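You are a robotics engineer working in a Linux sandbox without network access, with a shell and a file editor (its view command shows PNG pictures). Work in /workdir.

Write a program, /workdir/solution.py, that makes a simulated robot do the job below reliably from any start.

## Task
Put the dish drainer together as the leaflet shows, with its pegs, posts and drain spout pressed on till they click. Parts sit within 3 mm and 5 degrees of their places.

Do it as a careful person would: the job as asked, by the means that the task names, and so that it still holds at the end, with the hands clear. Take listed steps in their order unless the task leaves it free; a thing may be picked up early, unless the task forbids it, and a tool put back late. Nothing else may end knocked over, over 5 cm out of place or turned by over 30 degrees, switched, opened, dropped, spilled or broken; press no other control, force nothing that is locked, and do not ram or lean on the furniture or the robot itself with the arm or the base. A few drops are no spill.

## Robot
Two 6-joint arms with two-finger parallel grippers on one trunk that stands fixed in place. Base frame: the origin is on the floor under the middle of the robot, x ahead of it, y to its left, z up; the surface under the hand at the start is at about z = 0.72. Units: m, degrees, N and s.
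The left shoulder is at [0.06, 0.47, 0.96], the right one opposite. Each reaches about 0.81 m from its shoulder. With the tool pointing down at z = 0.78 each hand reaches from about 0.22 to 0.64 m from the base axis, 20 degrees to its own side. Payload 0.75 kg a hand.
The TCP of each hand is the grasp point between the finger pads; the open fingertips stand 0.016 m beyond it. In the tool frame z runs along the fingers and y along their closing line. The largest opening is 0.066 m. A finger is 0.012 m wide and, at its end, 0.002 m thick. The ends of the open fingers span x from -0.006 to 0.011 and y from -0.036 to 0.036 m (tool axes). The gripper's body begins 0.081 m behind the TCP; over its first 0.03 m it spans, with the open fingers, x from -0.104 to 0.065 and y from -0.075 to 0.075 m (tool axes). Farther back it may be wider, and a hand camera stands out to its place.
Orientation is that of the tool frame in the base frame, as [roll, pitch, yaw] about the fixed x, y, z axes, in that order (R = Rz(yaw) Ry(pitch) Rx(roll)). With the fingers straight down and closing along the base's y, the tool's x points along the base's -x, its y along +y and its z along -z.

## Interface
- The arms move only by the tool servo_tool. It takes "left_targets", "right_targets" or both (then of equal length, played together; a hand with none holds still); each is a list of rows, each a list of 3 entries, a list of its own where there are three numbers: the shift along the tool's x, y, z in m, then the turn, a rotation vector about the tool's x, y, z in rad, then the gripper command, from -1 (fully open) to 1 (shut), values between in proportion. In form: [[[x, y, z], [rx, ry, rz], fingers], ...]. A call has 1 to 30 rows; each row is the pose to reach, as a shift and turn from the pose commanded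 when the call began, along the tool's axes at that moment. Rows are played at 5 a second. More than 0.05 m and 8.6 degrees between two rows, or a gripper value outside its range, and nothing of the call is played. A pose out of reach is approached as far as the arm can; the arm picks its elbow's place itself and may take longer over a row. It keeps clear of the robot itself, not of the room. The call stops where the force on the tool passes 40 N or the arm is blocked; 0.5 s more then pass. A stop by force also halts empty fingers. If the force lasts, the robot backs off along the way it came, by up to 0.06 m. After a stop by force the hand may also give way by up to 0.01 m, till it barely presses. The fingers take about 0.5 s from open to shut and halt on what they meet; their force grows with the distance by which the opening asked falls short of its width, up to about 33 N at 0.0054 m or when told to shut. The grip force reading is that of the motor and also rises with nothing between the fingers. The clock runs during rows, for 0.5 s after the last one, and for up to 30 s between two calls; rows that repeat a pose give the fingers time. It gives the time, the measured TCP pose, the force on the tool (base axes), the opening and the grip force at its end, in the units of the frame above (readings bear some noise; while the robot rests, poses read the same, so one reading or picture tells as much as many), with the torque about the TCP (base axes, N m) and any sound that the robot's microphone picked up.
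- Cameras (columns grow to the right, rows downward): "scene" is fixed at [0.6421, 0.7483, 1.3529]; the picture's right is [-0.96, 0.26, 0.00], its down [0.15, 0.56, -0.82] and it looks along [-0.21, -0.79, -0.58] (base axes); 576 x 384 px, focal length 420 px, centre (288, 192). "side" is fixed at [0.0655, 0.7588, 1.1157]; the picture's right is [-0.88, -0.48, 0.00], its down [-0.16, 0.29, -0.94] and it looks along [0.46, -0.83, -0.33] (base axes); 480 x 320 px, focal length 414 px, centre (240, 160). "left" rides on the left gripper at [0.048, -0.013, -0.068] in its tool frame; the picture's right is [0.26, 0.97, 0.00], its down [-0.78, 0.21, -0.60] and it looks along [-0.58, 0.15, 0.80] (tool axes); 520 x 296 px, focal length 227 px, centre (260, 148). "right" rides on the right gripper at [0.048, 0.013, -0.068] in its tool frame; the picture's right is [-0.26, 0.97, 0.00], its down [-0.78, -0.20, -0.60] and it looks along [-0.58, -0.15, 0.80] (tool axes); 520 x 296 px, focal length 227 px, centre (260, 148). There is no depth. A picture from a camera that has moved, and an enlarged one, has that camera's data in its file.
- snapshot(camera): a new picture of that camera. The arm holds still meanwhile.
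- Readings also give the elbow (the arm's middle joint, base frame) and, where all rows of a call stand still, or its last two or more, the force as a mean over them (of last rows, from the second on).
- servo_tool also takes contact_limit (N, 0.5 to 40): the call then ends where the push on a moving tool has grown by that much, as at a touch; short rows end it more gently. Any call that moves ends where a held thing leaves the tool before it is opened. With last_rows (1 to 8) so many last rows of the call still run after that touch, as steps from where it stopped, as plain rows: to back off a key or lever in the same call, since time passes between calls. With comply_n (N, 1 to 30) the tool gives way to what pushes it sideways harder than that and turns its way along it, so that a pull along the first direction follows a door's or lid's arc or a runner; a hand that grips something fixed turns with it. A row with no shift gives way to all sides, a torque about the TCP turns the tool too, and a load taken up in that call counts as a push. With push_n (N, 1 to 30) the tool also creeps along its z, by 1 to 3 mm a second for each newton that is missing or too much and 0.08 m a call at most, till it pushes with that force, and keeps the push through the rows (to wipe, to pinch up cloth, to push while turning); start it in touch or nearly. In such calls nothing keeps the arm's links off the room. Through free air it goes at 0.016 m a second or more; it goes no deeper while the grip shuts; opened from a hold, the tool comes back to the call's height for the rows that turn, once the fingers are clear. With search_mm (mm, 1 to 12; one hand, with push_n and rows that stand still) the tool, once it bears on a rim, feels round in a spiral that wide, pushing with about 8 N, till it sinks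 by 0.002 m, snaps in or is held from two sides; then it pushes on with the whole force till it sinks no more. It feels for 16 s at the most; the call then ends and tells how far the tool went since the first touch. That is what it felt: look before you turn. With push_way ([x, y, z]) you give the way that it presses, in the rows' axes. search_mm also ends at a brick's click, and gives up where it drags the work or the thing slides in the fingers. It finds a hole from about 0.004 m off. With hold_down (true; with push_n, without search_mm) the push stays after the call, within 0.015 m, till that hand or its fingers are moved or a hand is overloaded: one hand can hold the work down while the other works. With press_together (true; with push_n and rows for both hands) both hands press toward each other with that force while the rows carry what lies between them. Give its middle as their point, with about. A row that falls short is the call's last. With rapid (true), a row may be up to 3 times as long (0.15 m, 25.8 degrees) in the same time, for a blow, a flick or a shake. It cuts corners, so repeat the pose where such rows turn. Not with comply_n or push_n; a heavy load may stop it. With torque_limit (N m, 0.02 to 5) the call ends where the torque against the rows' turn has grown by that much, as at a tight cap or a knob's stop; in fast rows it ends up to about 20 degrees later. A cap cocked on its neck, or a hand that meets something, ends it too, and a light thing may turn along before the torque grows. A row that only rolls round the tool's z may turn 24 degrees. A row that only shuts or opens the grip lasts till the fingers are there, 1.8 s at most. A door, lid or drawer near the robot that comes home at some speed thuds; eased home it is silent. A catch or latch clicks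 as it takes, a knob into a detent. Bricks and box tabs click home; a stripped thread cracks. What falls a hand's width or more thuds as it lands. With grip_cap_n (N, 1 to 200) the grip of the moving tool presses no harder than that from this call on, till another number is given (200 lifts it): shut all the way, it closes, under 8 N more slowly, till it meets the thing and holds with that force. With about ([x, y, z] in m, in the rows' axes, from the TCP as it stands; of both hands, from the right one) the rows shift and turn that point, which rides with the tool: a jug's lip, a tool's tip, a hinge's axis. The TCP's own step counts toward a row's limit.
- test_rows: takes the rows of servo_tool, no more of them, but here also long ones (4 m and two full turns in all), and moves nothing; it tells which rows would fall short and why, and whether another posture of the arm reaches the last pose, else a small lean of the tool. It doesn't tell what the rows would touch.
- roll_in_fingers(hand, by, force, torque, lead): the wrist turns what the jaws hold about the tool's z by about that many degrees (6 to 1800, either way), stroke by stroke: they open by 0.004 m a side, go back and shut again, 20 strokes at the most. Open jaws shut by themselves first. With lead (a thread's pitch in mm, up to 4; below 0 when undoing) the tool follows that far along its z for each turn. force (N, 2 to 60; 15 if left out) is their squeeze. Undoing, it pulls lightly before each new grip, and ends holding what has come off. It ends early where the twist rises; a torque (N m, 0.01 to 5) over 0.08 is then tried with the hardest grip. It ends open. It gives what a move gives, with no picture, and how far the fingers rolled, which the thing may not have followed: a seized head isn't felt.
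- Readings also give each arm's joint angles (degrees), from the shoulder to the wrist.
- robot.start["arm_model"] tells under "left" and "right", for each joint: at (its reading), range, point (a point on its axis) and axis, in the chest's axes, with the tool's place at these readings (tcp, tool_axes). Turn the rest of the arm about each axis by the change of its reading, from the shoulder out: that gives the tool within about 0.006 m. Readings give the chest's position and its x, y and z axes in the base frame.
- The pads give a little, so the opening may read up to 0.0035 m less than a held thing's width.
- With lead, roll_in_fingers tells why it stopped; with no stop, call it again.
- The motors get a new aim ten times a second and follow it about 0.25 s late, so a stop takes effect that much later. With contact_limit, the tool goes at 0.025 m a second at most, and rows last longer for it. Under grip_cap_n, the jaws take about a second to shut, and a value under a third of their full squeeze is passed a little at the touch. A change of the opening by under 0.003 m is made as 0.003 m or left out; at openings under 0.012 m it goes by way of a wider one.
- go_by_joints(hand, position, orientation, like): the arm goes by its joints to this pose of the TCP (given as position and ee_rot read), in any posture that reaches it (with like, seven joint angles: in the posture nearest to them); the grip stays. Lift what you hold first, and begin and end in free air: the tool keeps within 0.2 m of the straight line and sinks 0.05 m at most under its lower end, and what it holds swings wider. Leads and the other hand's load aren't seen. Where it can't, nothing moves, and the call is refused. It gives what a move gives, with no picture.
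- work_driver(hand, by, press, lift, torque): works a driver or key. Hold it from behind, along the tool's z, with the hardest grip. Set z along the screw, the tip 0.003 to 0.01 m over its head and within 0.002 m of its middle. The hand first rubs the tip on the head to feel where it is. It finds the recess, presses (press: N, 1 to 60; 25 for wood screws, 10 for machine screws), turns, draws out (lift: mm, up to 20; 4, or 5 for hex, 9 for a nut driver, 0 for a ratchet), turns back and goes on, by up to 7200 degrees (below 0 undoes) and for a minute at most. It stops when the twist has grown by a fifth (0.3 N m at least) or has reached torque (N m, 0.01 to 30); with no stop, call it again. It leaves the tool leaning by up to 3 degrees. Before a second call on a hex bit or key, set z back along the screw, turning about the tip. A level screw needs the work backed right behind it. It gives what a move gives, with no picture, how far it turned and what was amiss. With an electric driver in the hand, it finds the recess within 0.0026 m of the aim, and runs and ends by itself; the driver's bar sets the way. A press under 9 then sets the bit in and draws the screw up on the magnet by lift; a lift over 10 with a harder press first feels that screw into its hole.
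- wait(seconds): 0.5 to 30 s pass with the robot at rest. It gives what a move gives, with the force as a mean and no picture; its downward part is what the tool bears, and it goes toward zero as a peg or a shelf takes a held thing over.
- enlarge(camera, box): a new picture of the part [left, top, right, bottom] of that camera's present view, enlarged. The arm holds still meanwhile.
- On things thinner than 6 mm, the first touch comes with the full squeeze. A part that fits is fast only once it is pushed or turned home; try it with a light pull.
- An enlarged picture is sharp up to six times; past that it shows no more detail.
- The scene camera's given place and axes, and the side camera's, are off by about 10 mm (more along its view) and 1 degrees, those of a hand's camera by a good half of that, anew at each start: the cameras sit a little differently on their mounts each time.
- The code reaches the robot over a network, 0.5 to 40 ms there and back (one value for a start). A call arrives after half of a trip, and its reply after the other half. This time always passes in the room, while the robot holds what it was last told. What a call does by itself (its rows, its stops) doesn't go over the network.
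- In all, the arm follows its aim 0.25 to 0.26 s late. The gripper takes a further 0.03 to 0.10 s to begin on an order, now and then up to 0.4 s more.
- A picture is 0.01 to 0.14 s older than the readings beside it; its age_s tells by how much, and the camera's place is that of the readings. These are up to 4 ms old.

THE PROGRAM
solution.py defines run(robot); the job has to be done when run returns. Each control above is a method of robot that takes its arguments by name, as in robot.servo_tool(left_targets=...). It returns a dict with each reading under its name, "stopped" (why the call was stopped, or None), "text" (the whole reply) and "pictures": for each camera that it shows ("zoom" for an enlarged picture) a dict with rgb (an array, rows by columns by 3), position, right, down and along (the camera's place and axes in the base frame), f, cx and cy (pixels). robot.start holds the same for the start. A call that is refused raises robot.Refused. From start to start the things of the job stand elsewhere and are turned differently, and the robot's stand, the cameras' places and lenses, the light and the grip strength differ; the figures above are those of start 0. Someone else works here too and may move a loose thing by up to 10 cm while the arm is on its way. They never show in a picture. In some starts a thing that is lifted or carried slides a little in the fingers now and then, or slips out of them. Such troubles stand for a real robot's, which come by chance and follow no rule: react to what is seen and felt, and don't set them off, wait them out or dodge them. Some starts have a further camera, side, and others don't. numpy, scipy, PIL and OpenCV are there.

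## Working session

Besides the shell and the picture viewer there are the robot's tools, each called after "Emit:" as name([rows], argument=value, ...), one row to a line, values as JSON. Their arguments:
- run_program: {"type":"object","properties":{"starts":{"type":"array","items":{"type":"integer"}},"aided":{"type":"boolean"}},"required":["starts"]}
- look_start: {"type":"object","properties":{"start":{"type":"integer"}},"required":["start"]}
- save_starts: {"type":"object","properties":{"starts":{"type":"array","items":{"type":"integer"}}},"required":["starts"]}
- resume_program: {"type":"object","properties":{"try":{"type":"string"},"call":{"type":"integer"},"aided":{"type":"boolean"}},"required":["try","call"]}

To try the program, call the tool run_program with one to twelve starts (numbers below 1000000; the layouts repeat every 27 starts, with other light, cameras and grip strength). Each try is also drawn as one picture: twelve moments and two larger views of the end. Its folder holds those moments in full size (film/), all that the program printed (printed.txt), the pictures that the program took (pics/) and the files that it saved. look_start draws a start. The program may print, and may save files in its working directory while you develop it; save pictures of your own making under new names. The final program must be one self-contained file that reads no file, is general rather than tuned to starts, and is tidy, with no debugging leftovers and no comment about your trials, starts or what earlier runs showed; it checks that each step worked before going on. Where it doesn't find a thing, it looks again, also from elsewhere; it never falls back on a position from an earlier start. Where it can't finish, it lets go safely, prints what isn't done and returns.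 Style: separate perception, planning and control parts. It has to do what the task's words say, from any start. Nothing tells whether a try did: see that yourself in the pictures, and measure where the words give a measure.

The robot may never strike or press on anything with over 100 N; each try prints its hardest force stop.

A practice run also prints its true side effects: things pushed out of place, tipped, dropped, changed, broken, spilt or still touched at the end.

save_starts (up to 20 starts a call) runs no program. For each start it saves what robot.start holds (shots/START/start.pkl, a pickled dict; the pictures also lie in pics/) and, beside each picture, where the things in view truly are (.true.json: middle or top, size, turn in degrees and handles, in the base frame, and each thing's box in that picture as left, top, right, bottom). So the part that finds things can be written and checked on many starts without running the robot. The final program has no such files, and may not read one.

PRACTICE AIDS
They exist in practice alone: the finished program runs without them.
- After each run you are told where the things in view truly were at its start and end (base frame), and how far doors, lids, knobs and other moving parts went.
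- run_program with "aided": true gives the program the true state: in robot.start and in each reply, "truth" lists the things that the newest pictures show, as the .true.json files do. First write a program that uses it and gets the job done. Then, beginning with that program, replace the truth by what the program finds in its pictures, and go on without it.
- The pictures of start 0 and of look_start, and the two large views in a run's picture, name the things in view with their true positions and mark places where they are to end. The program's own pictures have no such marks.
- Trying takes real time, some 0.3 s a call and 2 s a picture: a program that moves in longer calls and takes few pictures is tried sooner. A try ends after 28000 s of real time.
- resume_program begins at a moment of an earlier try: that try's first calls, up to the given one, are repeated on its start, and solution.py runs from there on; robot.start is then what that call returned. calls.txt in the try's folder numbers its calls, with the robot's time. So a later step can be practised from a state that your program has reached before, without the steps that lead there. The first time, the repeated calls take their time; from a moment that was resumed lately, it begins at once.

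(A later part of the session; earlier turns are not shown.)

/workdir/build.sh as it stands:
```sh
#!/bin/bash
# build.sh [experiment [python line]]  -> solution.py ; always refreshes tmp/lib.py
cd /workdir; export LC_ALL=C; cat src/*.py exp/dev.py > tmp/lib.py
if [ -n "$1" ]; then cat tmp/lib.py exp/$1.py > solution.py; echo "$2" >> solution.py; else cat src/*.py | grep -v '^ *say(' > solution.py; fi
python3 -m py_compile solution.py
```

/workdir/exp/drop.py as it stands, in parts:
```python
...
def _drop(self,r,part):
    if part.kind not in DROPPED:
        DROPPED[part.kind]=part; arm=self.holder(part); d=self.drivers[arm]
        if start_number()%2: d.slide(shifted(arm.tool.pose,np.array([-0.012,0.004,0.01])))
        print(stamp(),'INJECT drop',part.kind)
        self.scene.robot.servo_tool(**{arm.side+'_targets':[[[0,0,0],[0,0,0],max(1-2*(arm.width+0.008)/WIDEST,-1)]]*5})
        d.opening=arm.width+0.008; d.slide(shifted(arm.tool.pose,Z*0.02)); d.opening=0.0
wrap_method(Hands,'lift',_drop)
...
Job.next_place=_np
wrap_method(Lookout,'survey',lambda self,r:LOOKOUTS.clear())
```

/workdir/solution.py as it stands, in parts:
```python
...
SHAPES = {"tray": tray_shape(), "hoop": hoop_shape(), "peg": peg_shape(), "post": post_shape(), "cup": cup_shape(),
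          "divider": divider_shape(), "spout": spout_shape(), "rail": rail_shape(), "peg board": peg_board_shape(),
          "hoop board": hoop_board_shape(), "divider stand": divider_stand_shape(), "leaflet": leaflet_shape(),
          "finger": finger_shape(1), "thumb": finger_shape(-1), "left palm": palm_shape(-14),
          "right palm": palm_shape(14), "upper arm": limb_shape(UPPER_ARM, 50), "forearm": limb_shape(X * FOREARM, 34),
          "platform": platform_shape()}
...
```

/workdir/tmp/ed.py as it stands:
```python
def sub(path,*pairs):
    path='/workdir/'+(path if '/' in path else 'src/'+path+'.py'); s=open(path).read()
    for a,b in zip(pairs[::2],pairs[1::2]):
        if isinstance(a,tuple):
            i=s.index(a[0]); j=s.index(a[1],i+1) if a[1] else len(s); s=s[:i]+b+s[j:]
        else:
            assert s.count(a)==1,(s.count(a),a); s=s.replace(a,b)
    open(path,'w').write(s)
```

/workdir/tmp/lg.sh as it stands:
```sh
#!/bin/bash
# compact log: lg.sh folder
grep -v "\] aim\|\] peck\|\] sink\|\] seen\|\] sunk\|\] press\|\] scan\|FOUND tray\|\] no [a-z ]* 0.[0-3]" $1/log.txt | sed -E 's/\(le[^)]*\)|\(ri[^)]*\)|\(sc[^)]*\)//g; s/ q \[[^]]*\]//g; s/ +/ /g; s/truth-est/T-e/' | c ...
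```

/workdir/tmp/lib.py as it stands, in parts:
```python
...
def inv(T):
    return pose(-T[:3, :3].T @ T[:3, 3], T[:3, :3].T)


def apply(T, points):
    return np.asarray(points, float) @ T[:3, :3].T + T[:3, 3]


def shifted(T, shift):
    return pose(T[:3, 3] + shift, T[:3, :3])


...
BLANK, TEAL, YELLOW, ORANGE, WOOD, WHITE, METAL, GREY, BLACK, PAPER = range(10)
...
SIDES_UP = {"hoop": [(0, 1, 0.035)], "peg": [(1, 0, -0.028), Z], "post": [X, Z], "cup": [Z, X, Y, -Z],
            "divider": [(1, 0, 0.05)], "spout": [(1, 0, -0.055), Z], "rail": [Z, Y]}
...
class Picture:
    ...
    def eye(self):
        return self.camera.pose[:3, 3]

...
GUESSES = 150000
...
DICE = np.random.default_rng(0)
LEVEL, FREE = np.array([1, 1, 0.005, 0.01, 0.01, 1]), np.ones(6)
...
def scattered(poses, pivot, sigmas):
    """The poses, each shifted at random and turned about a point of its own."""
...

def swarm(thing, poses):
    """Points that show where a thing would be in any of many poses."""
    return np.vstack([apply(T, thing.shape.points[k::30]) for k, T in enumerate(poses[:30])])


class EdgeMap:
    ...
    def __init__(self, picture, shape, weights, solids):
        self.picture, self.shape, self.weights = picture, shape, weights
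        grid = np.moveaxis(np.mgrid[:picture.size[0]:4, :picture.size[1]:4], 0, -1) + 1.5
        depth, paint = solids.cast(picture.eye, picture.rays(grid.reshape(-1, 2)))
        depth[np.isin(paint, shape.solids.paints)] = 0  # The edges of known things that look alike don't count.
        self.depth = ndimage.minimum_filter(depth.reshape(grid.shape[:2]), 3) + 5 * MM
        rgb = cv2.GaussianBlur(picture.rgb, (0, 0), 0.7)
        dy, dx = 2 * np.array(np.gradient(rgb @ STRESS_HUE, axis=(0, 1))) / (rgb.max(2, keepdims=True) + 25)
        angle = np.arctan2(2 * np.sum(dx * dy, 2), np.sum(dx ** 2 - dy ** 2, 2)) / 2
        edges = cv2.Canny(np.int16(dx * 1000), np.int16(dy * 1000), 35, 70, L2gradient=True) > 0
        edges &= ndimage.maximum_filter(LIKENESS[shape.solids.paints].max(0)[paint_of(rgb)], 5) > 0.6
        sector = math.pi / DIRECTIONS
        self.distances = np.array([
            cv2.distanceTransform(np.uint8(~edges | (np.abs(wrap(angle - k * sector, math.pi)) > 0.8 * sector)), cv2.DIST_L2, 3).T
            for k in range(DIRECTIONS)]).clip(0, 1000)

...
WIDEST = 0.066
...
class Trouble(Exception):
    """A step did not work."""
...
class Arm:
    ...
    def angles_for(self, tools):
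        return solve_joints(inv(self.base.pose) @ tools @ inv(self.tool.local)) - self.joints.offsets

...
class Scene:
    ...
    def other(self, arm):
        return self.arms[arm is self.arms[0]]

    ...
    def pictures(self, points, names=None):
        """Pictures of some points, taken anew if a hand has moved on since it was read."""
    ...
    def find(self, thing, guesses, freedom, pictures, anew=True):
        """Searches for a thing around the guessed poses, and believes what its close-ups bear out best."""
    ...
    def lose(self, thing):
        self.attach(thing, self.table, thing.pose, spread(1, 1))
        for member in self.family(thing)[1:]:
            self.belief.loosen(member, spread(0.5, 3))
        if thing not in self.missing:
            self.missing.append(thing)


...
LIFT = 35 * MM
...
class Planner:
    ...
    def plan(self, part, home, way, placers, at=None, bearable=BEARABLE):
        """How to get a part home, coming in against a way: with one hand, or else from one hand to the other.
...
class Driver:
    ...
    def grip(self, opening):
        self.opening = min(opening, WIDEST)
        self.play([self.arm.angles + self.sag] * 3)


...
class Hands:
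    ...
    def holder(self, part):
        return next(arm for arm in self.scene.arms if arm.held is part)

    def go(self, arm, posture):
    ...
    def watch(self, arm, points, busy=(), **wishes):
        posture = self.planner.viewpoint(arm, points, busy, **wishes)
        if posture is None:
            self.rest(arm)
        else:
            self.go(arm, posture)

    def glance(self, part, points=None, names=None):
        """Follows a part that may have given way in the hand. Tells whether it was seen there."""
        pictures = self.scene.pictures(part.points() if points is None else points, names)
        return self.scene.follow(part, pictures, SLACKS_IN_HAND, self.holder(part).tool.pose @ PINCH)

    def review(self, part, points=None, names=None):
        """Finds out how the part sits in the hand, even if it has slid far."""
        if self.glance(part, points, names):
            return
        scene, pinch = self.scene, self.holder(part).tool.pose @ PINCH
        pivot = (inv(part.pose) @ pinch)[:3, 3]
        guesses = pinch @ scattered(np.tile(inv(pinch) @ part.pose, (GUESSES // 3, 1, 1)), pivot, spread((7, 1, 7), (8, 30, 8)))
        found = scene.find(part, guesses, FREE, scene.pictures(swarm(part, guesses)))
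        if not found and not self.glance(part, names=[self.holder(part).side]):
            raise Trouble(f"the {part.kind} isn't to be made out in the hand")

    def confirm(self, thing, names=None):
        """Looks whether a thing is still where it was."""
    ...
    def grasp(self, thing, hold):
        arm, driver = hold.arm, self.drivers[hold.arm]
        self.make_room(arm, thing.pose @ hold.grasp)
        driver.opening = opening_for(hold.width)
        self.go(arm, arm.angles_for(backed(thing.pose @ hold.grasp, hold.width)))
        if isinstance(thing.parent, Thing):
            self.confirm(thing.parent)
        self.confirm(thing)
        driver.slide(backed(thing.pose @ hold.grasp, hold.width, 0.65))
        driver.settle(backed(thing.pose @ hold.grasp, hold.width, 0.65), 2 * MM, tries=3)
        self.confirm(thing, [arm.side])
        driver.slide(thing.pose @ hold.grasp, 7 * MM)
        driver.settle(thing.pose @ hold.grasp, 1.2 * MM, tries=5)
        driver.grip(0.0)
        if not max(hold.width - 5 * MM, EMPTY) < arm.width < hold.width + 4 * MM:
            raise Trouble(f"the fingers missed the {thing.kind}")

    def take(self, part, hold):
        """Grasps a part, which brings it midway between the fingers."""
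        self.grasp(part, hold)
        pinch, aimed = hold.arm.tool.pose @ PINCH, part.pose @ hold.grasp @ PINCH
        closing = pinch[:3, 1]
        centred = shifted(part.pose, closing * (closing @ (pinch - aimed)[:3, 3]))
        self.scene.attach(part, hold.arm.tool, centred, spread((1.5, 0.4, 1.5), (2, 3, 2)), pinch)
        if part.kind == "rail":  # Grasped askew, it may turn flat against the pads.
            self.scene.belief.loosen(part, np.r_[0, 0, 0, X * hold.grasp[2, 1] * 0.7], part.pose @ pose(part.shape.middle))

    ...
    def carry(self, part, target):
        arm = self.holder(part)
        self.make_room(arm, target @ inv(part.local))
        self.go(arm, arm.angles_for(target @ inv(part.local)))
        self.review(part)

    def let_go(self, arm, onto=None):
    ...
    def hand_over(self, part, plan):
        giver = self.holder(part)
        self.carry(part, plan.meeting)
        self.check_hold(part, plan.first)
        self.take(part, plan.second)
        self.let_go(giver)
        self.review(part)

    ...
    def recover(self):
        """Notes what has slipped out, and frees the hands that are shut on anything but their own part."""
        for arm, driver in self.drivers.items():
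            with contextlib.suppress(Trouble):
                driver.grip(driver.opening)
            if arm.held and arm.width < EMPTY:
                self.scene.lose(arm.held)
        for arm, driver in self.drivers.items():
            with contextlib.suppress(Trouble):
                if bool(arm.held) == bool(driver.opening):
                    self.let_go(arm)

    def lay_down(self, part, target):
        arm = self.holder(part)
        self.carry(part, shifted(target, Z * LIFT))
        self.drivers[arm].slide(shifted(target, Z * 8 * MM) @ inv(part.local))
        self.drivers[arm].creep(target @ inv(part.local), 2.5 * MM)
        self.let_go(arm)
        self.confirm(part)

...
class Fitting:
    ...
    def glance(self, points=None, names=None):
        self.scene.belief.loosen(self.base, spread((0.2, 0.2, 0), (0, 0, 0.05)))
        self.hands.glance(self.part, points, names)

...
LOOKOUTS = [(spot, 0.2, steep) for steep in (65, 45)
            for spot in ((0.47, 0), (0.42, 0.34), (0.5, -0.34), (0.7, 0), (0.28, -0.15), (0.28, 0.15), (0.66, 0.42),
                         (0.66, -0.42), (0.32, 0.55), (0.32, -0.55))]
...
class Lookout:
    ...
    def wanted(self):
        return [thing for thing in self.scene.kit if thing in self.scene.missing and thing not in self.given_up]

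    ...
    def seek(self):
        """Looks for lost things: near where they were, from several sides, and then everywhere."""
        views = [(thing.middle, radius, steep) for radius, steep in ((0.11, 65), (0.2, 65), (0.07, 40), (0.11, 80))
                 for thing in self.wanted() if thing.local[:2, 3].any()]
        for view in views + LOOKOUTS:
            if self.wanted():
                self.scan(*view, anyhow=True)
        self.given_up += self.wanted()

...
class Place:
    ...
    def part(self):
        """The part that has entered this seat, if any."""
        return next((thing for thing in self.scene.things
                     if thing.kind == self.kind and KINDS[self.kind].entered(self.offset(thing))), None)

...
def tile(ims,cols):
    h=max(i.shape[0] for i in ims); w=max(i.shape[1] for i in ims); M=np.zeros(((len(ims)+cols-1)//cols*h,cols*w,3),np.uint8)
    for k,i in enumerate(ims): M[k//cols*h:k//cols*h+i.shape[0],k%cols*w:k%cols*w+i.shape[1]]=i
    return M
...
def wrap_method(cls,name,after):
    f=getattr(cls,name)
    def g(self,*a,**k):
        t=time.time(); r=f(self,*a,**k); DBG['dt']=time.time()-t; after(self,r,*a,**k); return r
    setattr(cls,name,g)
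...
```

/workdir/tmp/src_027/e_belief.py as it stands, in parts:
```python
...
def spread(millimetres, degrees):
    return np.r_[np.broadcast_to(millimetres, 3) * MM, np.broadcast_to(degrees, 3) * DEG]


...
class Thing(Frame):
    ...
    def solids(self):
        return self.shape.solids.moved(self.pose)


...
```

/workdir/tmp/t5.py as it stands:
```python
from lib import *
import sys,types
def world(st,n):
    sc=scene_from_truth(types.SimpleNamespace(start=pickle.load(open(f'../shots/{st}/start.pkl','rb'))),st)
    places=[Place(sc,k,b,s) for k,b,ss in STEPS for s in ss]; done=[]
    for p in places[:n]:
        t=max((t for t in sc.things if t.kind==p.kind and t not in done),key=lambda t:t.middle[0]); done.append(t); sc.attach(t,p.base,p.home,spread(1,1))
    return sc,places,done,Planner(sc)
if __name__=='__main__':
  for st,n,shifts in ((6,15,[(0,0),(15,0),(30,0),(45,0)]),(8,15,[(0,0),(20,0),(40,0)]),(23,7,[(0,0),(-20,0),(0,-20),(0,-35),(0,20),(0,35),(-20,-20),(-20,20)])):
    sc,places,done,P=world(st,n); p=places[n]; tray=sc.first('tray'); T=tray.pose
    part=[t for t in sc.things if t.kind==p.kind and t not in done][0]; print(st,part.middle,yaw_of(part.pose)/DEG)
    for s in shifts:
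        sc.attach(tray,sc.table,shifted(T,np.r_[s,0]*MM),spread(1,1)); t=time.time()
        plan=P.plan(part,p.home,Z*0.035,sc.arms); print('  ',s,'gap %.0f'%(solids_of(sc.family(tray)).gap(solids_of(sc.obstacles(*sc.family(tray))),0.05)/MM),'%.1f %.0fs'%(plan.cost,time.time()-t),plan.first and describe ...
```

Emit:
run_program(starts=[84,85,93,97], aided=true)

```text
start 84: the program ran to its end; ended at 1308 s after 1264 calls; force stops 0; side effects: dd post3 is still touched; picture: runs/029_start84/film.png
truly, at the start (base frame, m): plate hoop middle [0.49, 0.33, 0.775], turned -90.0 degrees; plate hoop middle [0.49, 0.298, 0.775], turned -90.0 degrees; plate hoop middle [0.49, 0.266, 0.775], turned -90.0 degrees; plate hoop middle [0.49, 0.234, 0.775], turned -90.0 degrees; cutlery cup middle [0.59, 0.285, 0.757], turned -110.0 degrees; orange divider middle [0.35, 0.33, 0.774], turned -90.0 degrees; side rail middle [0.295, -0.047, 0.726], turned -94.0 degrees; side rail middle [0.597, -0.02, 0.726], turned -92.0 degrees; yellow tumbler peg middle [0.484, -0.268, 0.778], turned -90.0 degrees; yellow tumbler peg middle [0.484, -0.32, 0.778], turned -90.0 degrees; yellow tumbler peg middle [0.484, -0.372, 0.778], turned -90.0 degrees; white corner post middle [0.536, -0.242, 0.772], turned -90.0 degrees; white corner post middle [0.536, -0.294, 0.772], turned -90.0 degrees; white corner post middle [0.536, -0.346, 0.772], turned -90.0 degrees; white corner post middle [0.536, -0.398, 0.772], turned -90.0 degrees; grey drain spout middle [0.356, -0.36, 0.73], turned -108.0 degrees
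truly, at the end (base frame, m): plate hoop middle [0.49, 0.33, 0.775], turned -90.0 degrees; plate hoop middle [0.49, 0.298, 0.775], turned -90.0 degrees; plate hoop middle [0.49, 0.266, 0.775], turned -90.0 degrees; plate hoop middle [0.438, 0.006, 0.783], turned -90.0 degrees; cutlery cup middle [0.472, -0.118, 0.773], turned -90.0 degrees; orange divider middle [0.348, 0.343, 0.774], turned -90.0 degrees; side rail middle [0.295, -0.047, 0.726], turned -94.0 degrees; side rail middle [0.597, -0.02, 0.726], turned -92.0 degrees; yellow tumbler peg middle [0.425, -0.316, 0.728], turned -29.0 degrees; yellow tumbler peg middle [0.484, -0.32, 0.778], turned -90.0 degrees; yellow tumbler peg middle [0.484, -0.372, 0.778], turned -90.0 degrees; white corner post middle [0.536, -0.242, 0.772], turned -90.0 degrees; white corner post middle [0.536, -0.294, 0.772], turned -90.0 degrees; white corner post middle [0.536, -0.346, 0.772], turned -82.0 degrees; white corner post middle [0.376, -0.415, 1.056], turned -109.0 degrees; grey drain spout middle [0.393, -0.197, 0.743], turned 0.0 degrees

start 85: the program ran to its end; ended at 2318 s after 2905 calls; force stops 0; side effects: none; picture: runs/029_start85/film.png
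truly, at the start (base frame, m): plate hoop middle [0.49, 0.28, 0.775], turned -90.0 degrees; plate hoop middle [0.49, 0.248, 0.775], turned -90.0 degrees; plate hoop middle [0.49, 0.216, 0.775], turned -90.0 degrees; plate hoop middle [0.49, 0.184, 0.775], turned -90.0 degrees; cutlery cup middle [0.564, 0.377, 0.757], turned -40.0 degrees; orange divider middle [0.35, 0.28, 0.774], turned -90.0 degrees; side rail middle [0.277, -0.028, 0.726], turned -87.0 degrees; side rail middle [0.598, -0.122, 0.726], turned -83.0 degrees; yellow tumbler peg middle [0.484, -0.318, 0.778], turned -90.0 degrees; yellow tumbler peg middle [0.484, -0.37, 0.778], turned -90.0 degrees; yellow tumbler peg middle [0.484, -0.422, 0.778], turned -90.0 degrees; white corner post middle [0.536, -0.292, 0.772], turned -90.0 degrees; white corner post middle [0.536, -0.344, 0.772], turned -90.0 degrees; white corner post middle [0.536, -0.396, 0.772], turned -90.0 degrees; white corner post middle [0.536, -0.448, 0.772], turned -90.0 degrees; grey drain spout middle [0.376, -0.294, 0.73], turned -55.0 degrees
truly, at the end (base frame, m): plate hoop middle [0.463, 0.305, 0.729], turned -76.0 degrees; plate hoop middle [0.49, 0.245, 0.775], turned -90.0 degrees; plate hoop middle [0.49, 0.216, 0.775], turned -90.0 degrees; plate hoop middle [0.49, 0.184, 0.775], turned -90.0 degrees; cutlery cup middle [0.549, 0.382, 0.757], turned -40.0 degrees; orange divider middle [0.35, 0.28, 0.774], turned -90.0 degrees; side rail middle [0.277, -0.028, 0.726], turned -87.0 degrees; side rail middle [0.598, -0.122, 0.726], turned -83.0 degrees; yellow tumbler peg middle [0.482, -0.079, 0.791], turned -47.0 degrees; yellow tumbler peg middle [0.484, -0.371, 0.778], turned -88.0 degrees; yellow tumbler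 peg middle [0.484, -0.422, 0.778], turned -90.0 degrees; white corner post middle [0.493, -0.345, 0.736], turned 124.0 degrees; white corner post middle [0.536, -0.344, 0.772], turned -90.0 degrees; white corner post middle [0.536, -0.396, 0.772], turned -90.0 degrees; white corner post middle [0.536, -0.448, 0.772], turned -90.0 degrees; grey drain spout middle [0.397, -0.235, 0.743], turned 0.0 degrees

start 93: the program ran to its end; ended at 1320 s after 1324 calls; force stops 0; side effects: dd post3 is still touched; picture: runs/029_start93/film.png
truly, at the start (base frame, m): plate hoop middle [0.49, 0.38, 0.775], turned -90.0 degrees; plate hoop middle [0.49, 0.348, 0.775], turned -90.0 degrees; plate hoop middle [0.49, 0.316, 0.775], turned -90.0 degrees; plate hoop middle [0.49, 0.284, 0.775], turned -90.0 degrees; cutlery cup middle [0.352, 0.475, 0.757], turned -86.0 degrees; orange divider middle [0.35, 0.38, 0.774], turned -90.0 degrees; side rail middle [0.294, 0.05, 0.726], turned -84.0 degrees; side rail middle [0.591, 0.042, 0.726], turned -97.0 degrees; yellow tumbler peg middle [0.484, -0.218, 0.778], turned -90.0 degrees; yellow tumbler peg middle [0.484, -0.27, 0.778], turned -90.0 degrees; yellow tumbler peg middle [0.484, -0.322, 0.778], turned -90.0 degrees; white corner post middle [0.536, -0.192, 0.772], turned -90.0 degrees; white corner post middle [0.536, -0.244, 0.772], turned -90.0 degrees; white corner post middle [0.536, -0.296, 0.772], turned -90.0 degrees; white corner post middle [0.536, -0.348, 0.772], turned -90.0 degrees; grey drain spout middle [0.347, -0.185, 0.73], turned -101.0 degrees
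truly, at the end (base frame, m): plate hoop middle [0.49, 0.38, 0.775], turned -90.0 degrees; plate hoop middle [0.49, 0.348, 0.775], turned -90.0 degrees; plate hoop middle [0.49, 0.316, 0.775], turned -90.0 degrees; plate hoop middle [0.683, 0.353, 0.725], turned 87.0 degrees; cutlery cup middle [0.437, 0.483, 0.748], turned -80.0 degrees; orange divider middle [0.35, 0.38, 0.774], turned -90.0 degrees; side rail middle [0.294, 0.05, 0.726], turned -84.0 degrees; side rail middle [0.591, 0.042, 0.726], turned -97.0 degrees; yellow tumbler peg middle [0.479, 0.017, 0.792], turned 129.0 degrees; yellow tumbler peg middle [0.484, -0.27, 0.778], turned -90.0 degrees; yellow tumbler peg middle [0.484, -0.322, 0.778], turned -90.0 degrees; white corner post middle [0.536, -0.192, 0.772], turned -90.0 degrees; white corner post middle [0.536, -0.244, 0.772], turned -90.0 degrees; white corner post middle [0.536, -0.296, 0.772], turned -90.0 degrees; white corner post middle [0.391, -0.412, 1.059], turned -11.0 degrees; grey drain spout middle [0.393, -0.138, 0.743], turned 180.0 degrees

start 97: the program ran to its end; ended at 1395 s after 1697 calls; force stops 0; side effects: none; picture: runs/029_start97/film.png
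truly, at the start (base frame, m): plate hoop middle [0.54, 0.28, 0.775], turned -90.0 degrees; plate hoop middle [0.54, 0.248, 0.775], turned -90.0 degrees; plate hoop middle [0.54, 0.216, 0.775], turned -90.0 degrees; plate hoop middle [0.54, 0.184, 0.775], turned -90.0 degrees; cutlery cup middle [0.382, 0.17, 0.757], turned 27.0 degrees; orange divider middle [0.4, 0.28, 0.774], turned -90.0 degrees; side rail middle [0.323, -0.039, 0.726], turned -90.0 degrees; side rail middle [0.644, -0.253, 0.726], turned -91.0 degrees; yellow tumbler peg middle [0.534, -0.318, 0.778], turned -90.0 degrees; yellow tumbler peg middle [0.534, -0.37, 0.778], turned -90.0 degrees; yellow tumbler peg middle [0.534, -0.422, 0.778], turned -90.0 degrees; white corner post middle [0.586, -0.292, 0.772], turned -90.0 degrees; white corner post middle [0.586, -0.344, 0.772], turned -90.0 degrees; white corner post middle [0.586, -0.396, 0.772], turned -90.0 degrees; white corner post middle [0.586, -0.448, 0.772], turned -90.0 degrees; grey drain spout middle [0.452, -0.262, 0.73], turned 94.0 degrees
truly, at the end (base frame, m): plate hoop middle [0.512, 0.308, 0.729], turned -81.0 degrees; plate hoop middle [0.54, 0.245, 0.775], turned -90.0 degrees; plate hoop middle [0.54, 0.216, 0.775], turned -90.0 degrees; plate hoop middle [0.54, 0.184, 0.775], turned -90.0 degrees; cutlery cup middle [0.523, -0.155, 0.773], turned 90.0 degrees; orange divider middle [0.524, -0.155, 0.786], turned -90.0 degrees; side rail middle [0.323, -0.039, 0.726], turned -90.0 degrees; side rail middle [0.644, -0.253, 0.726], turned -91.0 degrees; yellow tumbler peg middle [0.53, -0.08, 0.791], turned 107.0 degrees; yellow tumbler peg middle [0.534, -0.37, 0.778], turned -90.0 degrees; yellow tumbler peg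 middle [0.533, -0.422, 0.778], turned -89.0 degrees; white corner post middle [0.586, -0.292, 0.772], turned -90.0 degrees; white corner post middle [0.586, -0.344, 0.772], turned -90.0 degrees; white corner post middle [0.586, -0.396, 0.772], turned -90.0 degrees; white corner post middle [0.564, -0.46, 0.736], turned 18.0 degrees; grey drain spout middle [0.444, -0.234, 0.743], turned 0.0 degrees
```

```bash
cd /workdir; for s in 84 93; do echo "## $s"; tmp/lg.sh runs/029_start$s 105 | grep -v "WAIT\|snap\|follow.*True\|slipped out\|\] no " | sed -n '/INJECT/,$p' | uniq -c | sed 's/^ *1 //' | head -42; done
```

```text
## 84
[179s L9] INJECT drop hoop
[247s L12] FOUND hoop 0.75 0.76 0.32 [491 235 773] yaw 0 up 1.00 13s
[247s L12] ===== hoop 0 l tilt 5 roll -5 at [0, 0, 88] -> l tilt 10 roll -10
[304s L23] DONE hoop [-0.27 0.44 -0.28] [ 0.15 0.03 -0.26] T-e [-1. -4.54 2.38] tilt 0 yaw -90.0
[304s L24] ===== peg 0 r tilt 10 roll 0 at [0, 0, 70] -> r tilt 10 roll 0
[330s L28] INJECT drop peg
      4 Trying again: the peg isn't to be found
HOPELESS peg T-e [ 2.95 -288.51 -47.71] tilt 0 yaw -90.0
[507s L41] ===== cup 12 l tilt 30 roll -0 at [0, -12, 23] >> l tilt 26 roll 6 | r tilt 45 roll 6 at [0, 1
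[532s L44] INJECT drop cup
[552s L44] follow cup [0.18, 0.18] False
[552s L44] follow cup [0.05, 0.05] False
Trying again: the cup isn't to be made out in the hand
[556s L47] follow cup [0.06, 0.21] False
[556s L47] follow cup [0.05, 0.04] False
[556s L47] ===== cup 7 l tilt 26 roll 4 at [0, -13, 21] >> l tilt 25 roll 4 | r tilt 45 roll 4 at [0, 12,
[562s L47] follow cup [0.05, 0.04] False
[562s L47] follow cup [0.05, 0.05] False
Trying again: the cup isn't to be made out in the hand
      2 [566s L48] follow cup [0.05, 0.04] False
[566s L48] ===== cup 7 l tilt 26 roll 4 at [0, -13, 21] >> l tilt 26 roll 4 | r tilt 45 roll 4 at [0, 12,
[570s L48] follow cup [0.07, 0.06] False
[570s L48] follow cup [0.05, 0.05] False
Trying again: the cup isn't to be made out in the hand
[574s L49] follow cup [0.05, 0.05] False
[574s L49] follow cup [0.04, 0.04] False
[574s L49] ===== cup 0 l tilt 25 roll 4 at [0, -13, 21] -> l tilt 30 roll -0
[588s L49] follow cup [0.08, 0.02] False
[588s L49] follow cup [0.05, 0.0] False
Trying again: the cup isn't to be made out in the hand
[593s L50] follow cup [0.1, 0.02] False
[593s L50] FOUND cup 0.73 0.00 0.72 [300 175 753] yaw -1 up -0.21 6s
[593s L50] SLID cup [ 0.04 30.82 -20.56] [-102.72 1.42 0.87] confirm
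[593s L50] ===== cup 5 l tilt 29 roll -0 at [0, 20, 0] >> l tilt 40 roll -1 | r tilt 53 roll 0 at [0, 1, 
[670s L68] DONE cup [ 0.79 0.45 -1.16] [-0.03 -0.13 -0.1 ] T-e [-5.24 -2.71 3.35] tilt 180 yaw -90.0
[703s L75] DONE hoop [ 0.1 0.43 -0.29] [0.22 0.1 0.01] T-e [-4.38 -1.84 2.41] tilt 0 yaw -90.0
[703s L76] ===== divider 7 l tilt 51 roll -0 at [0, -15, 45] >> l tilt 32 roll 1 | r tilt 48 roll 1 at [0
[732s L80] INJECT drop divider
Trying again: the divider isn't to be found
[1007s L93] FOUND peg 0.81 [ 430 -312 726] yaw 158 up -0.02 8s
      3 Trying again: the divider isn't to be found
HOPELESS divider T-e [ -58.42 278.32 -125.53] tilt 4 yaw -90.0
## 93
[180s L9] INJECT drop hoop
      4 Trying again: the hoop isn't to be found
HOPELESS hoop T-e [ 46.84 252.44 -48.31] tilt 0 yaw -90.0
[392s L22] ===== peg 0 r tilt 20 roll -0 at [-1, 0, 70] -> r tilt 20 roll -0
[421s L26] INJECT drop peg
[462s L29] FOUND peg 0.77 [ 406 -212 730] yaw -99 up -0.03 10s
[462s L29] ===== peg 7 r tilt 42 roll 5 at [3, 1, 27] -> r tilt 50 roll 0
[528s L45] DONE peg [ 0.3 -0.03 0.82] [0.22 0.42 0.3 ] T-e [-6.19 0.93 -1.96] tilt 0 yaw 129.0
[528s L46] ===== cup 3 l tilt 30 roll -0 at [0, -1, 60] -> l tilt 30 roll -0
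[554s L49] INJECT drop cup
Trying again: the cup isn't to be found
[771s L59] FOUND hoop 0.68 [688 352 728] yaw -3 up 0.04 5s
      3 Trying again: the cup isn't to be found
HOPELESS cup T-e [-115.71 290.4 -200.14] tilt 90 yaw -80.0
      5 Trying again: the cup isn't to be found
HOPELESS divider T-e [-5.36 3.84 -1.84] tilt 0 yaw -90.0
[1052s L79] ===== spout 0 r tilt 3 roll 0 at [2, 0, 30] -> r tilt 0 roll 0
[1072s L82] INJECT drop spout
[1106s L84] FOUND spout 0.74(si.67 c0.82) 0.00 [ 310 -197 731] yaw -97 up -0.05 9s
[1106s L84] ===== spout 0 r tilt 3 roll 0 at [2, 0, 30] -> r tilt 0 roll -0
[1206s L98] DONE spout [0.11 0.14 0.18] [0.04 0.5 0.07] T-e [-6.63 1.88 -1.92] tilt 90 yaw 180.0
[1206s L99] ===== post 10 r tilt 50 roll 1 at [0, 1, 23] >> r tilt 55 roll 3 | l tilt 36 roll -3 at [0, 1
[1235s L103] INJECT drop post
[1247s L103] follow post [0.1, 0.09] False
[1247s L103] follow post [0.24, 0.21] False
Trying again: the post isn't to be made out in the hand
[1251s L104] follow post [0.11, 0.08] False
[1251s L104] follow post [0.22, 0.19] False
[1251s L104] ===== post 6 r tilt 46 roll -5 at [0, 1, 23] >> r tilt 54 roll -3 | l tilt 36 roll 2 at [0, 
[1256s L104] follow post [0.11, 0.09] False
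[1256s L104] follow post [0.19, 0.13] False
Trying again: the post isn't to be made out in the hand
[1261s L105] follow post [0.1, 0.05] False
[1261s L105] follow post [0.24, 0.11] False
[1261s L105] ===== post 6 r tilt 54 roll -3 at [0, 1, 23] >> r tilt 54 roll -3 | l tilt 36 roll 2 at [0, 
[1265s L105] follow post [0.08, 0.1] False
[1265s L105] follow post [0.13, 0.22] False
Trying again: the post isn't to be made out in the hand
[1269s L106] follow post [0.09, 0.07] False
[1269s L106] follow post [0.1, 0.1] False
[1269s L106] ===== post 9 r tilt 55 roll -3 at [0, 1, 23] >> r tilt 59 roll -2 | l tilt 41 roll -2 at [0,
[1285s L106] follow post [0.09, 0.04] False
```

```bash
cd /workdir; sed -n '/INJECT drop peg/,/HOPELESS peg/p' runs/029_start84/log.txt | grep -v WAIT | cut -c1-110 | head -8; sed -n '/INJECT drop divider/,/HOPELESS div/p' runs/029_start84/log.txt | grep -v WAIT | cut -c1-130 | head -6;  sed -n '/INJECT drop cup/,/HOPELESS cup/p' runs/029_start93/log.txt | grep -v "WAIT\|hoop" | cut -c1-130 | head -8;  for s in 85 97; do echo "## $s"; tmp/lg.sh runs/029_start$s 105 | grep -v "WAIT\|snap\|follow\|slipped out\|\] no \|=====" | sed -n '/INJECT/,$p' | uniq -c | sed 's/^ *1 //' | head -36; done
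```

```text
[330s L28] INJECT drop peg
Trying again: the peg slipped out
[353s L29] scan [ 0.48 -0.03  0.83] [ 0.11 65.  ] {'anyhow': True}
[364s L30] scan [ 0.48 -0.03  0.83] [ 0.2 65. ] {'anyhow': True}
[383s L31] no peg 0.27  7s
[396s L31] no peg 0.22 0.31(le.12 sc.67 si.11 c0.82) 0.26  10s
[396s L31] scan [ 0.48 -0.03  0.83] [ 0.07 40.  ] {'anyhow': True}
[403s L32] scan [ 0.48 -0.03  0.83] [ 0.11 80.  ] {'anyhow': True}
[732s L80] INJECT drop divider
Trying again: the divider slipped out
[747s L81] scan [0.41 0.06 0.9 ] [ 0.11 65.  ] {'anyhow': True}
[759s L82] scan [0.41 0.06 0.9 ] [ 0.2 65. ] {'anyhow': True}
[777s L83] scan [0.41 0.06 0.9 ] [ 0.07 40.  ] {'anyhow': True}
[796s L84] scan [0.41 0.06 0.9 ] [ 0.11 80.  ] {'anyhow': True}
[554s L49] INJECT drop cup
Trying again: the cup slipped out
[576s L50] scan [0.55 0.19 0.95] [ 0.11 65.  ] {'anyhow': True}
[598s L51] no cup 0.13 0.11 0.16 0.16  14s
[598s L51] scan [0.55 0.19 0.95] [ 0.2 65. ] {'anyhow': True}
[619s L52] no cup 0.00 0.02 0.00 0.04  12s
[619s L52] no cup 0.02 0.03  5s
[619s L52] scan [0.55 0.19 0.95] [ 0.07 40.  ] {'anyhow': True}
## 85
[200s L9] INJECT drop hoop
Trying again: the hoop isn't to be found
[355s L18] FOUND hoop 0.60 0.44 0.56 [645 -4 779] yaw -9 up 0.06 16s
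      3 Trying again: the fingers missed the hoop
HOPELESS hoop T-e [-164.68 183.95 5.52] tilt 0 yaw -90.0
[448s L32] INJECT drop peg
[494s L36] FOUND peg 0.81 [ 457 -262 727] yaw 89 up -0.03 7s
[640s L56] DONE peg [-0.06 -0.04 0.58] [ 0.08 -0.94 0.3 ] T-e [-8.58 -0.95 0.15] tilt 1 yaw -47.0
[772s L64] INJECT drop cup
      4 Trying again: the cup isn't to be found
HOPELESS cup T-e [ 144.28 405.04 -177.42] tilt 0 yaw -40.0
      5 Trying again: the cup isn't to be found
HOPELESS divider T-e [-7.9 2.11 0.87] tilt 0 yaw -90.0
[1715s L105] INJECT drop spout
[1743s L107] FOUND spout 0.76 [ 375 -306 729] yaw 4 up -0.05 4s
[1829s L123] DONE spout [-0.31 -0.08 -0.12] [-0.16 1.03 0.29] T-e [-4.75 1.68 -0.45] tilt 90 yaw 0.0
[1853s L128] INJECT drop post
Trying again: the post isn't to be found
[2104s L138] FOUND hoop 0.69 [470 303 728] yaw 9 up 0.14 5s
[2104s L138] FOUND cup 0.66 0.72 [556 380 757] yaw -130 up 1.00 9s
      3 Trying again: the post isn't to be found
HOPELESS post T-e [ -2.27 -435.27 -54.73] tilt 0 yaw -90.0
The drainer is put together.
real 3440.9776022434235
## 97
[187s L9] INJECT drop hoop
      4 Trying again: the hoop isn't to be found
HOPELESS hoop T-e [ 45.9 189.04 -91.85] tilt 0 yaw -90.0
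[414s L27] INJECT drop peg
[442s L30] FOUND peg 0.79 [ 474 -262 728] yaw 84 up -0.03 6s
[462s L33] SLID peg [1.81 0.53 0.75] [ 0.37 1.4 -0.05] lift
[550s L48] DONE peg [ 0.01 -0.06 0.33] [ 0.21 0.44 -0.36] T-e [-5.56 4.86 -0.09] tilt 1 yaw 108.0
[575s L52] INJECT drop cup
[606s L54] FOUND cup 0.66 0.72 [378 169 757] yaw 115 up 1.00 11s
[722s L71] DONE cup [-0.23 -0.47 -0.06] [-0.02 0.08 0.31] T-e [-5.48 9.27 -0.27] tilt 0 yaw 90.0
[745s L76] INJECT drop divider
[768s L77] SLID divider [ 0.04 -2.5 0.14] [ 2.78 0.64 -0.56] carry
[777s L77] FOUND divider 0.66 0.00 [381 -41 866] yaw -179 up 0.96 4s
[777s L77] SLID divider [-0.04 1.73 30.43] [-5.81 -0.25 0.02] confirm
[831s L87] DONE divider [-0.15 1.37 0.63] [ 1.27 -0.36 0.1 ] T-e [-4.7 11.51 0.64] tilt 0 yaw -90.0
[854s L91] INJECT drop spout
[885s L93] FOUND spout 0.74 [ 413 -263 729] yaw 79 up -0.06 7s
[992s L109] DONE spout [ 0.18 -0.09 0.07] [-0.08 -0.05 -0.3 ] T-e [-3.29 9.76 -0.45] tilt 90 yaw 0.0
[1019s L116] INJECT drop post
      4 Trying again: the post isn't to be found
HOPELESS post T-e [ 162.67 -211.34 -147.38] tilt 0 yaw -90.0
The drainer is put together.
real 1993.7077405452728
```

```bash
cd /workdir/tmp; grep -n "class Thing" -A8 ../src/e_belief.py; cat > e.py <<'EOF'
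from ed import sub
sub('fa_find','''def swarm(thing''','''def pinched(shape, T):
    """Poses of a thing that has slid and swung anyhow, between fingers that close on the origin along y."""
    swings = DICE.choice((5, 90), (GUESSES, 1)) * spread(0, Y) + spread(Y, 4)
    poses = scattered(np.tile(T, (GUESSES, 1, 1)), shape.middle, swings)
    spots = np.c_[DICE.uniform(shape.solids.wire.min(0), shape.solids.wire.max(0), (GUESSES, 3)), np.ones(GUESSES)]
    poses[:, :, 3] -= np.einsum("nij,nj->ni", poses, spots) * (1, 0, 1, 0)
    return poses


def swarm(thing''',"depth[np.isin(paint, shape.solids.paints)] = 0  # The edges of known things that look alike don't count.",
"depth[np.isin(paint, [*shape.solids.paints, PAPER])] = 0  # Look-alikes and the leaflet's drawings don't count.")
sub('n_skill',('        pivot = (inv(part.pose)','            raise Trouble(f"the {part.kind} isn\'t to be made'),'''        before, pivot = inv(pinch) @ part.pose, (inv(part.pose) @ pinch)[:3, 3]
        near = scattered(np.tile(before, (GUESSES // 3, 1, 1)), pivot, spread((7, 1, 7), (8, 30, 8)))
        found = any(scene.find(part, guesses, FREE, scene.pictures(swarm(part, guesses)))
                    for guesses in (pinch @ near, pinch @ pinched(part.shape, before)))
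        if not found and not self.glance(part, names=[self.holder(part).side]):
''','''        self.grasp(part, hold)
        pinch''','''        self.grasp(part, hold)
        part.taken_at = part.middle
        pinch''','''            raise Trouble(f"the fingers missed''','''            if thing.parent is self.scene.table and thing.kind in SIDES_UP:
                self.scene.lose(thing)
            raise Trouble(f"the fingers missed''',
'''        self.go(arm, arm.angles_for(target @ inv(part.local)))
        self.review(part)
''','''        self.go(arm, arm.angles_for(target @ inv(part.local)))
''','''        self.carry(part, plan.meeting)
''','''        self.carry(part, plan.meeting)
        self.review(part)
''','''        self.carry(part, shifted(target, Z * LIFT))
''','''        self.carry(part, shifted(target, Z * LIFT))
        with contextlib.suppress(Trouble):
            self.review(part)
''')
sub('p_task',('        views = [(thing.middle','        for view in views'),'''        spots = [thing.middle for thing in self.wanted() if thing.local[:2, 3].any()]
        spots += [thing.taken_at for thing in self.wanted() if thing.taken_at is not None]
        views = [(spot, radius, steep) for radius, steep in ((0.11, 65), (0.2, 65), (0.07, 40), (0.11, 80)) for spot in spots]
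''','''                with contextlib.suppress(Trouble):
                    self.hands.confirm(thing)
        self.seek()
''','''                with contextlib.suppress(Trouble):
                    self.look_closer(thing)
        self.seek()

    def look_closer(self, thing):
        for arm in self.scene.arms:
            if arm.held is thing:
                around = apply(arm.tool.pose, 0.06 * np.r_[np.eye(3), -np.eye(3)] + 0.02 * Z)
                self.hands.watch(self.scene.other(arm), around, shun=[DICE.normal(size=3)])
        self.hands.confirm(thing)
''')
sub('exp/drop.py',"max(1-2*(arm.width+0.008)/WIDEST,-1)]]*5})","max(1-2*(arm.width+0.008)/WIDEST,-1)]]*5})","d.opening=0.0","d.grip(0.0); self.review(part)","wrap_method(Lookout,'survey',lambda self,r:LOOKOUTS.clear())","wrap_method(Lookout,'survey',lambda self,r:LOOKOUTS.__delitem__(slice(3,None)))")
EOF
python3 e.py
```

```text
47:class Thing(Frame):
48-    def __init__(self, kind, local, parent=None):
49-        super().__init__(local, parent)
50-        self.kind, self.shape = kind, SHAPES[kind]
51-
52-    @property
53-    def middle(self):
54-        return apply(self.pose, self.shape.middle)
55-
```

```bash
cd /workdir/tmp; cat > e.py <<'EOF'
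from ed import sub
sub('e_belief','''        self.kind, self.shape = kind, SHAPES[kind]
''','''        self.kind, self.shape, self.taken_at = kind, SHAPES[kind], None
''')
EOF
python3 e.py; cd ..; ./build.sh drop "MAXT=40; ONLY=[0,4,7,8,10]"; grep -c "def pinched" solution.py
```

```text
1
```

Emit:
run_program(starts=[84,85,93,97], aided=true)

```text
start 84: the program ran to its end; ended at 868 s after 958 calls; force stops 0; side effects: none; picture: runs/030_start84/film.png
truly, at the start (base frame, m): plate hoop middle [0.49, 0.33, 0.775], turned -90.0 degrees; plate hoop middle [0.49, 0.298, 0.775], turned -90.0 degrees; plate hoop middle [0.49, 0.266, 0.775], turned -90.0 degrees; plate hoop middle [0.49, 0.234, 0.775], turned -90.0 degrees; cutlery cup middle [0.59, 0.285, 0.757], turned -110.0 degrees; orange divider middle [0.35, 0.33, 0.774], turned -90.0 degrees; side rail middle [0.295, -0.047, 0.726], turned -94.0 degrees; side rail middle [0.597, -0.02, 0.726], turned -92.0 degrees; yellow tumbler peg middle [0.484, -0.268, 0.778], turned -90.0 degrees; yellow tumbler peg middle [0.484, -0.32, 0.778], turned -90.0 degrees; yellow tumbler peg middle [0.484, -0.372, 0.778], turned -90.0 degrees; white corner post middle [0.536, -0.242, 0.772], turned -90.0 degrees; white corner post middle [0.536, -0.294, 0.772], turned -90.0 degrees; white corner post middle [0.536, -0.346, 0.772], turned -90.0 degrees; white corner post middle [0.536, -0.398, 0.772], turned -90.0 degrees; grey drain spout middle [0.356, -0.36, 0.73], turned -108.0 degrees
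truly, at the end (base frame, m): plate hoop middle [0.49, 0.33, 0.775], turned -90.0 degrees; plate hoop middle [0.49, 0.298, 0.775], turned -90.0 degrees; plate hoop middle [0.49, 0.266, 0.775], turned -90.0 degrees; plate hoop middle [0.44, 0.037, 0.783], turned -92.0 degrees; cutlery cup middle [0.471, -0.089, 0.773], turned -92.0 degrees; orange divider middle [0.472, -0.088, 0.786], turned -92.0 degrees; side rail middle [0.295, -0.047, 0.726], turned -94.0 degrees; side rail middle [0.597, -0.02, 0.726], turned -92.0 degrees; yellow tumbler peg middle [0.479, -0.012, 0.791], turned 54.0 degrees; yellow tumbler peg middle [0.484, -0.32, 0.778], turned -90.0 degrees; yellow tumbler peg middle [0.484, -0.372, 0.778], turned -90.0 degrees; white corner post middle [0.536, -0.242, 0.772], turned -90.0 degrees; white corner post middle [0.536, -0.294, 0.772], turned -90.0 degrees; white corner post middle [0.536, -0.346, 0.772], turned -93.0 degrees; white corner post middle [0.534, 0.165, 0.798], turned 23.0 degrees; grey drain spout middle [0.356, -0.36, 0.73], turned -108.0 degrees

start 85: the program ran to its end; ended at 1091 s after 1114 calls; force stops 0; side effects: none; picture: runs/030_start85/film.png
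truly, at the start (base frame, m): plate hoop middle [0.49, 0.28, 0.775], turned -90.0 degrees; plate hoop middle [0.49, 0.248, 0.775], turned -90.0 degrees; plate hoop middle [0.49, 0.216, 0.775], turned -90.0 degrees; plate hoop middle [0.49, 0.184, 0.775], turned -90.0 degrees; cutlery cup middle [0.564, 0.377, 0.757], turned -40.0 degrees; orange divider middle [0.35, 0.28, 0.774], turned -90.0 degrees; side rail middle [0.277, -0.028, 0.726], turned -87.0 degrees; side rail middle [0.598, -0.122, 0.726], turned -83.0 degrees; yellow tumbler peg middle [0.484, -0.318, 0.778], turned -90.0 degrees; yellow tumbler peg middle [0.484, -0.37, 0.778], turned -90.0 degrees; yellow tumbler peg middle [0.484, -0.422, 0.778], turned -90.0 degrees; white corner post middle [0.536, -0.292, 0.772], turned -90.0 degrees; white corner post middle [0.536, -0.344, 0.772], turned -90.0 degrees; white corner post middle [0.536, -0.396, 0.772], turned -90.0 degrees; white corner post middle [0.536, -0.448, 0.772], turned -90.0 degrees; grey drain spout middle [0.376, -0.294, 0.73], turned -55.0 degrees
truly, at the end (base frame, m): plate hoop middle [0.475, 0.306, 0.73], turned -90.0 degrees; plate hoop middle [0.49, 0.245, 0.775], turned -90.0 degrees; plate hoop middle [0.49, 0.216, 0.775], turned -90.0 degrees; plate hoop middle [0.49, 0.184, 0.775], turned -90.0 degrees; cutlery cup middle [0.459, -0.14, 0.773], turned -89.0 degrees; orange divider middle [0.46, -0.14, 0.786], turned 91.0 degrees; side rail middle [0.277, -0.028, 0.726], turned -87.0 degrees; side rail middle [0.599, -0.122, 0.726], turned -82.0 degrees; yellow tumbler peg middle [0.463, -0.063, 0.791], turned -91.0 degrees; yellow tumbler peg middle [0.484, -0.37, 0.778], turned -90.0 degrees; yellow tumbler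 peg middle [0.484, -0.422, 0.778], turned -90.0 degrees; white corner post middle [0.51, 0.117, 0.798], turned -145.0 degrees; white corner post middle [0.536, -0.344, 0.772], turned -90.0 degrees; white corner post middle [0.536, -0.396, 0.772], turned -90.0 degrees; white corner post middle [0.536, -0.448, 0.772], turned -90.0 degrees; grey drain spout middle [0.358, -0.312, 0.729], turned -144.0 degrees

start 93: the program ran to its end; ended at 1039 s after 1101 calls; force stops 0; side effects: none; picture: runs/030_start93/film.png
truly, at the start (base frame, m): plate hoop middle [0.49, 0.38, 0.775], turned -90.0 degrees; plate hoop middle [0.49, 0.348, 0.775], turned -90.0 degrees; plate hoop middle [0.49, 0.316, 0.775], turned -90.0 degrees; plate hoop middle [0.49, 0.284, 0.775], turned -90.0 degrees; cutlery cup middle [0.352, 0.475, 0.757], turned -86.0 degrees; orange divider middle [0.35, 0.38, 0.774], turned -90.0 degrees; side rail middle [0.294, 0.05, 0.726], turned -84.0 degrees; side rail middle [0.591, 0.042, 0.726], turned -97.0 degrees; yellow tumbler peg middle [0.484, -0.218, 0.778], turned -90.0 degrees; yellow tumbler peg middle [0.484, -0.27, 0.778], turned -90.0 degrees; yellow tumbler peg middle [0.484, -0.322, 0.778], turned -90.0 degrees; white corner post middle [0.536, -0.192, 0.772], turned -90.0 degrees; white corner post middle [0.536, -0.244, 0.772], turned -90.0 degrees; white corner post middle [0.536, -0.296, 0.772], turned -90.0 degrees; white corner post middle [0.536, -0.348, 0.772], turned -90.0 degrees; grey drain spout middle [0.347, -0.185, 0.73], turned -101.0 degrees
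truly, at the end (base frame, m): plate hoop middle [0.49, 0.38, 0.775], turned -90.0 degrees; plate hoop middle [0.49, 0.348, 0.775], turned -90.0 degrees; plate hoop middle [0.44, 0.065, 0.783], turned -90.0 degrees; plate hoop middle [0.736, 0.304, 0.725], turned 40.0 degrees; cutlery cup middle [0.474, -0.06, 0.773], turned -91.0 degrees; orange divider middle [0.475, -0.061, 0.786], turned 89.0 degrees; side rail middle [0.294, 0.05, 0.726], turned -84.0 degrees; side rail middle [0.591, 0.042, 0.726], turned -97.0 degrees; yellow tumbler peg middle [0.48, 0.016, 0.791], turned -172.0 degrees; yellow tumbler peg middle [0.484, -0.269, 0.778], turned -127.0 degrees; yellow tumbler peg middle [0.483, -0.323, 0.778], turned -90.0 degrees; white corner post middle [0.536, -0.192, 0.772], turned -90.0 degrees; white corner post middle [0.536, -0.244, 0.772], turned -90.0 degrees; white corner post middle [0.536, -0.296, 0.772], turned -90.0 degrees; white corner post middle [0.494, -0.307, 0.736], turned -127.0 degrees; grey drain spout middle [0.343, -0.184, 0.729], turned 177.0 degrees

start 97: the program ran to its end; ended at 1010 s after 1222 calls; force stops 0; side effects: dd divider is still touched; picture: runs/030_start97/film.png
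truly, at the start (base frame, m): plate hoop middle [0.54, 0.28, 0.775], turned -90.0 degrees; plate hoop middle [0.54, 0.248, 0.775], turned -90.0 degrees; plate hoop middle [0.54, 0.216, 0.775], turned -90.0 degrees; plate hoop middle [0.54, 0.184, 0.775], turned -90.0 degrees; cutlery cup middle [0.382, 0.17, 0.757], turned 27.0 degrees; orange divider middle [0.4, 0.28, 0.774], turned -90.0 degrees; side rail middle [0.323, -0.039, 0.726], turned -90.0 degrees; side rail middle [0.644, -0.253, 0.726], turned -91.0 degrees; yellow tumbler peg middle [0.534, -0.318, 0.778], turned -90.0 degrees; yellow tumbler peg middle [0.534, -0.37, 0.778], turned -90.0 degrees; yellow tumbler peg middle [0.534, -0.422, 0.778], turned -90.0 degrees; white corner post middle [0.586, -0.292, 0.772], turned -90.0 degrees; white corner post middle [0.586, -0.344, 0.772], turned -90.0 degrees; white corner post middle [0.586, -0.396, 0.772], turned -90.0 degrees; white corner post middle [0.586, -0.448, 0.772], turned -90.0 degrees; grey drain spout middle [0.452, -0.262, 0.73], turned 94.0 degrees
truly, at the end (base frame, m): plate hoop middle [0.756, 0.17, 0.726], turned -41.0 degrees; plate hoop middle [0.54, 0.248, 0.775], turned -90.0 degrees; plate hoop middle [0.54, 0.216, 0.775], turned -90.0 degrees; plate hoop middle [0.54, 0.184, 0.775], turned -90.0 degrees; cutlery cup middle [0.524, -0.16, 0.773], turned 90.0 degrees; orange divider middle [0.369, 0.414, 1.043], turned 172.0 degrees; side rail middle [0.323, -0.039, 0.726], turned -90.0 degrees; side rail middle [0.644, -0.253, 0.726], turned -91.0 degrees; yellow tumbler peg middle [0.53, -0.084, 0.791], turned -161.0 degrees; yellow tumbler peg middle [0.534, -0.37, 0.778], turned -90.0 degrees; yellow tumbler peg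 middle [0.534, -0.422, 0.778], turned -90.0 degrees; white corner post middle [0.586, -0.292, 0.772], turned -90.0 degrees; white corner post middle [0.586, -0.344, 0.772], turned -90.0 degrees; white corner post middle [0.586, -0.396, 0.772], turned -90.0 degrees; white corner post middle [0.586, -0.448, 0.772], turned -90.0 degrees; grey drain spout middle [0.452, -0.262, 0.73], turned 94.0 degrees
```

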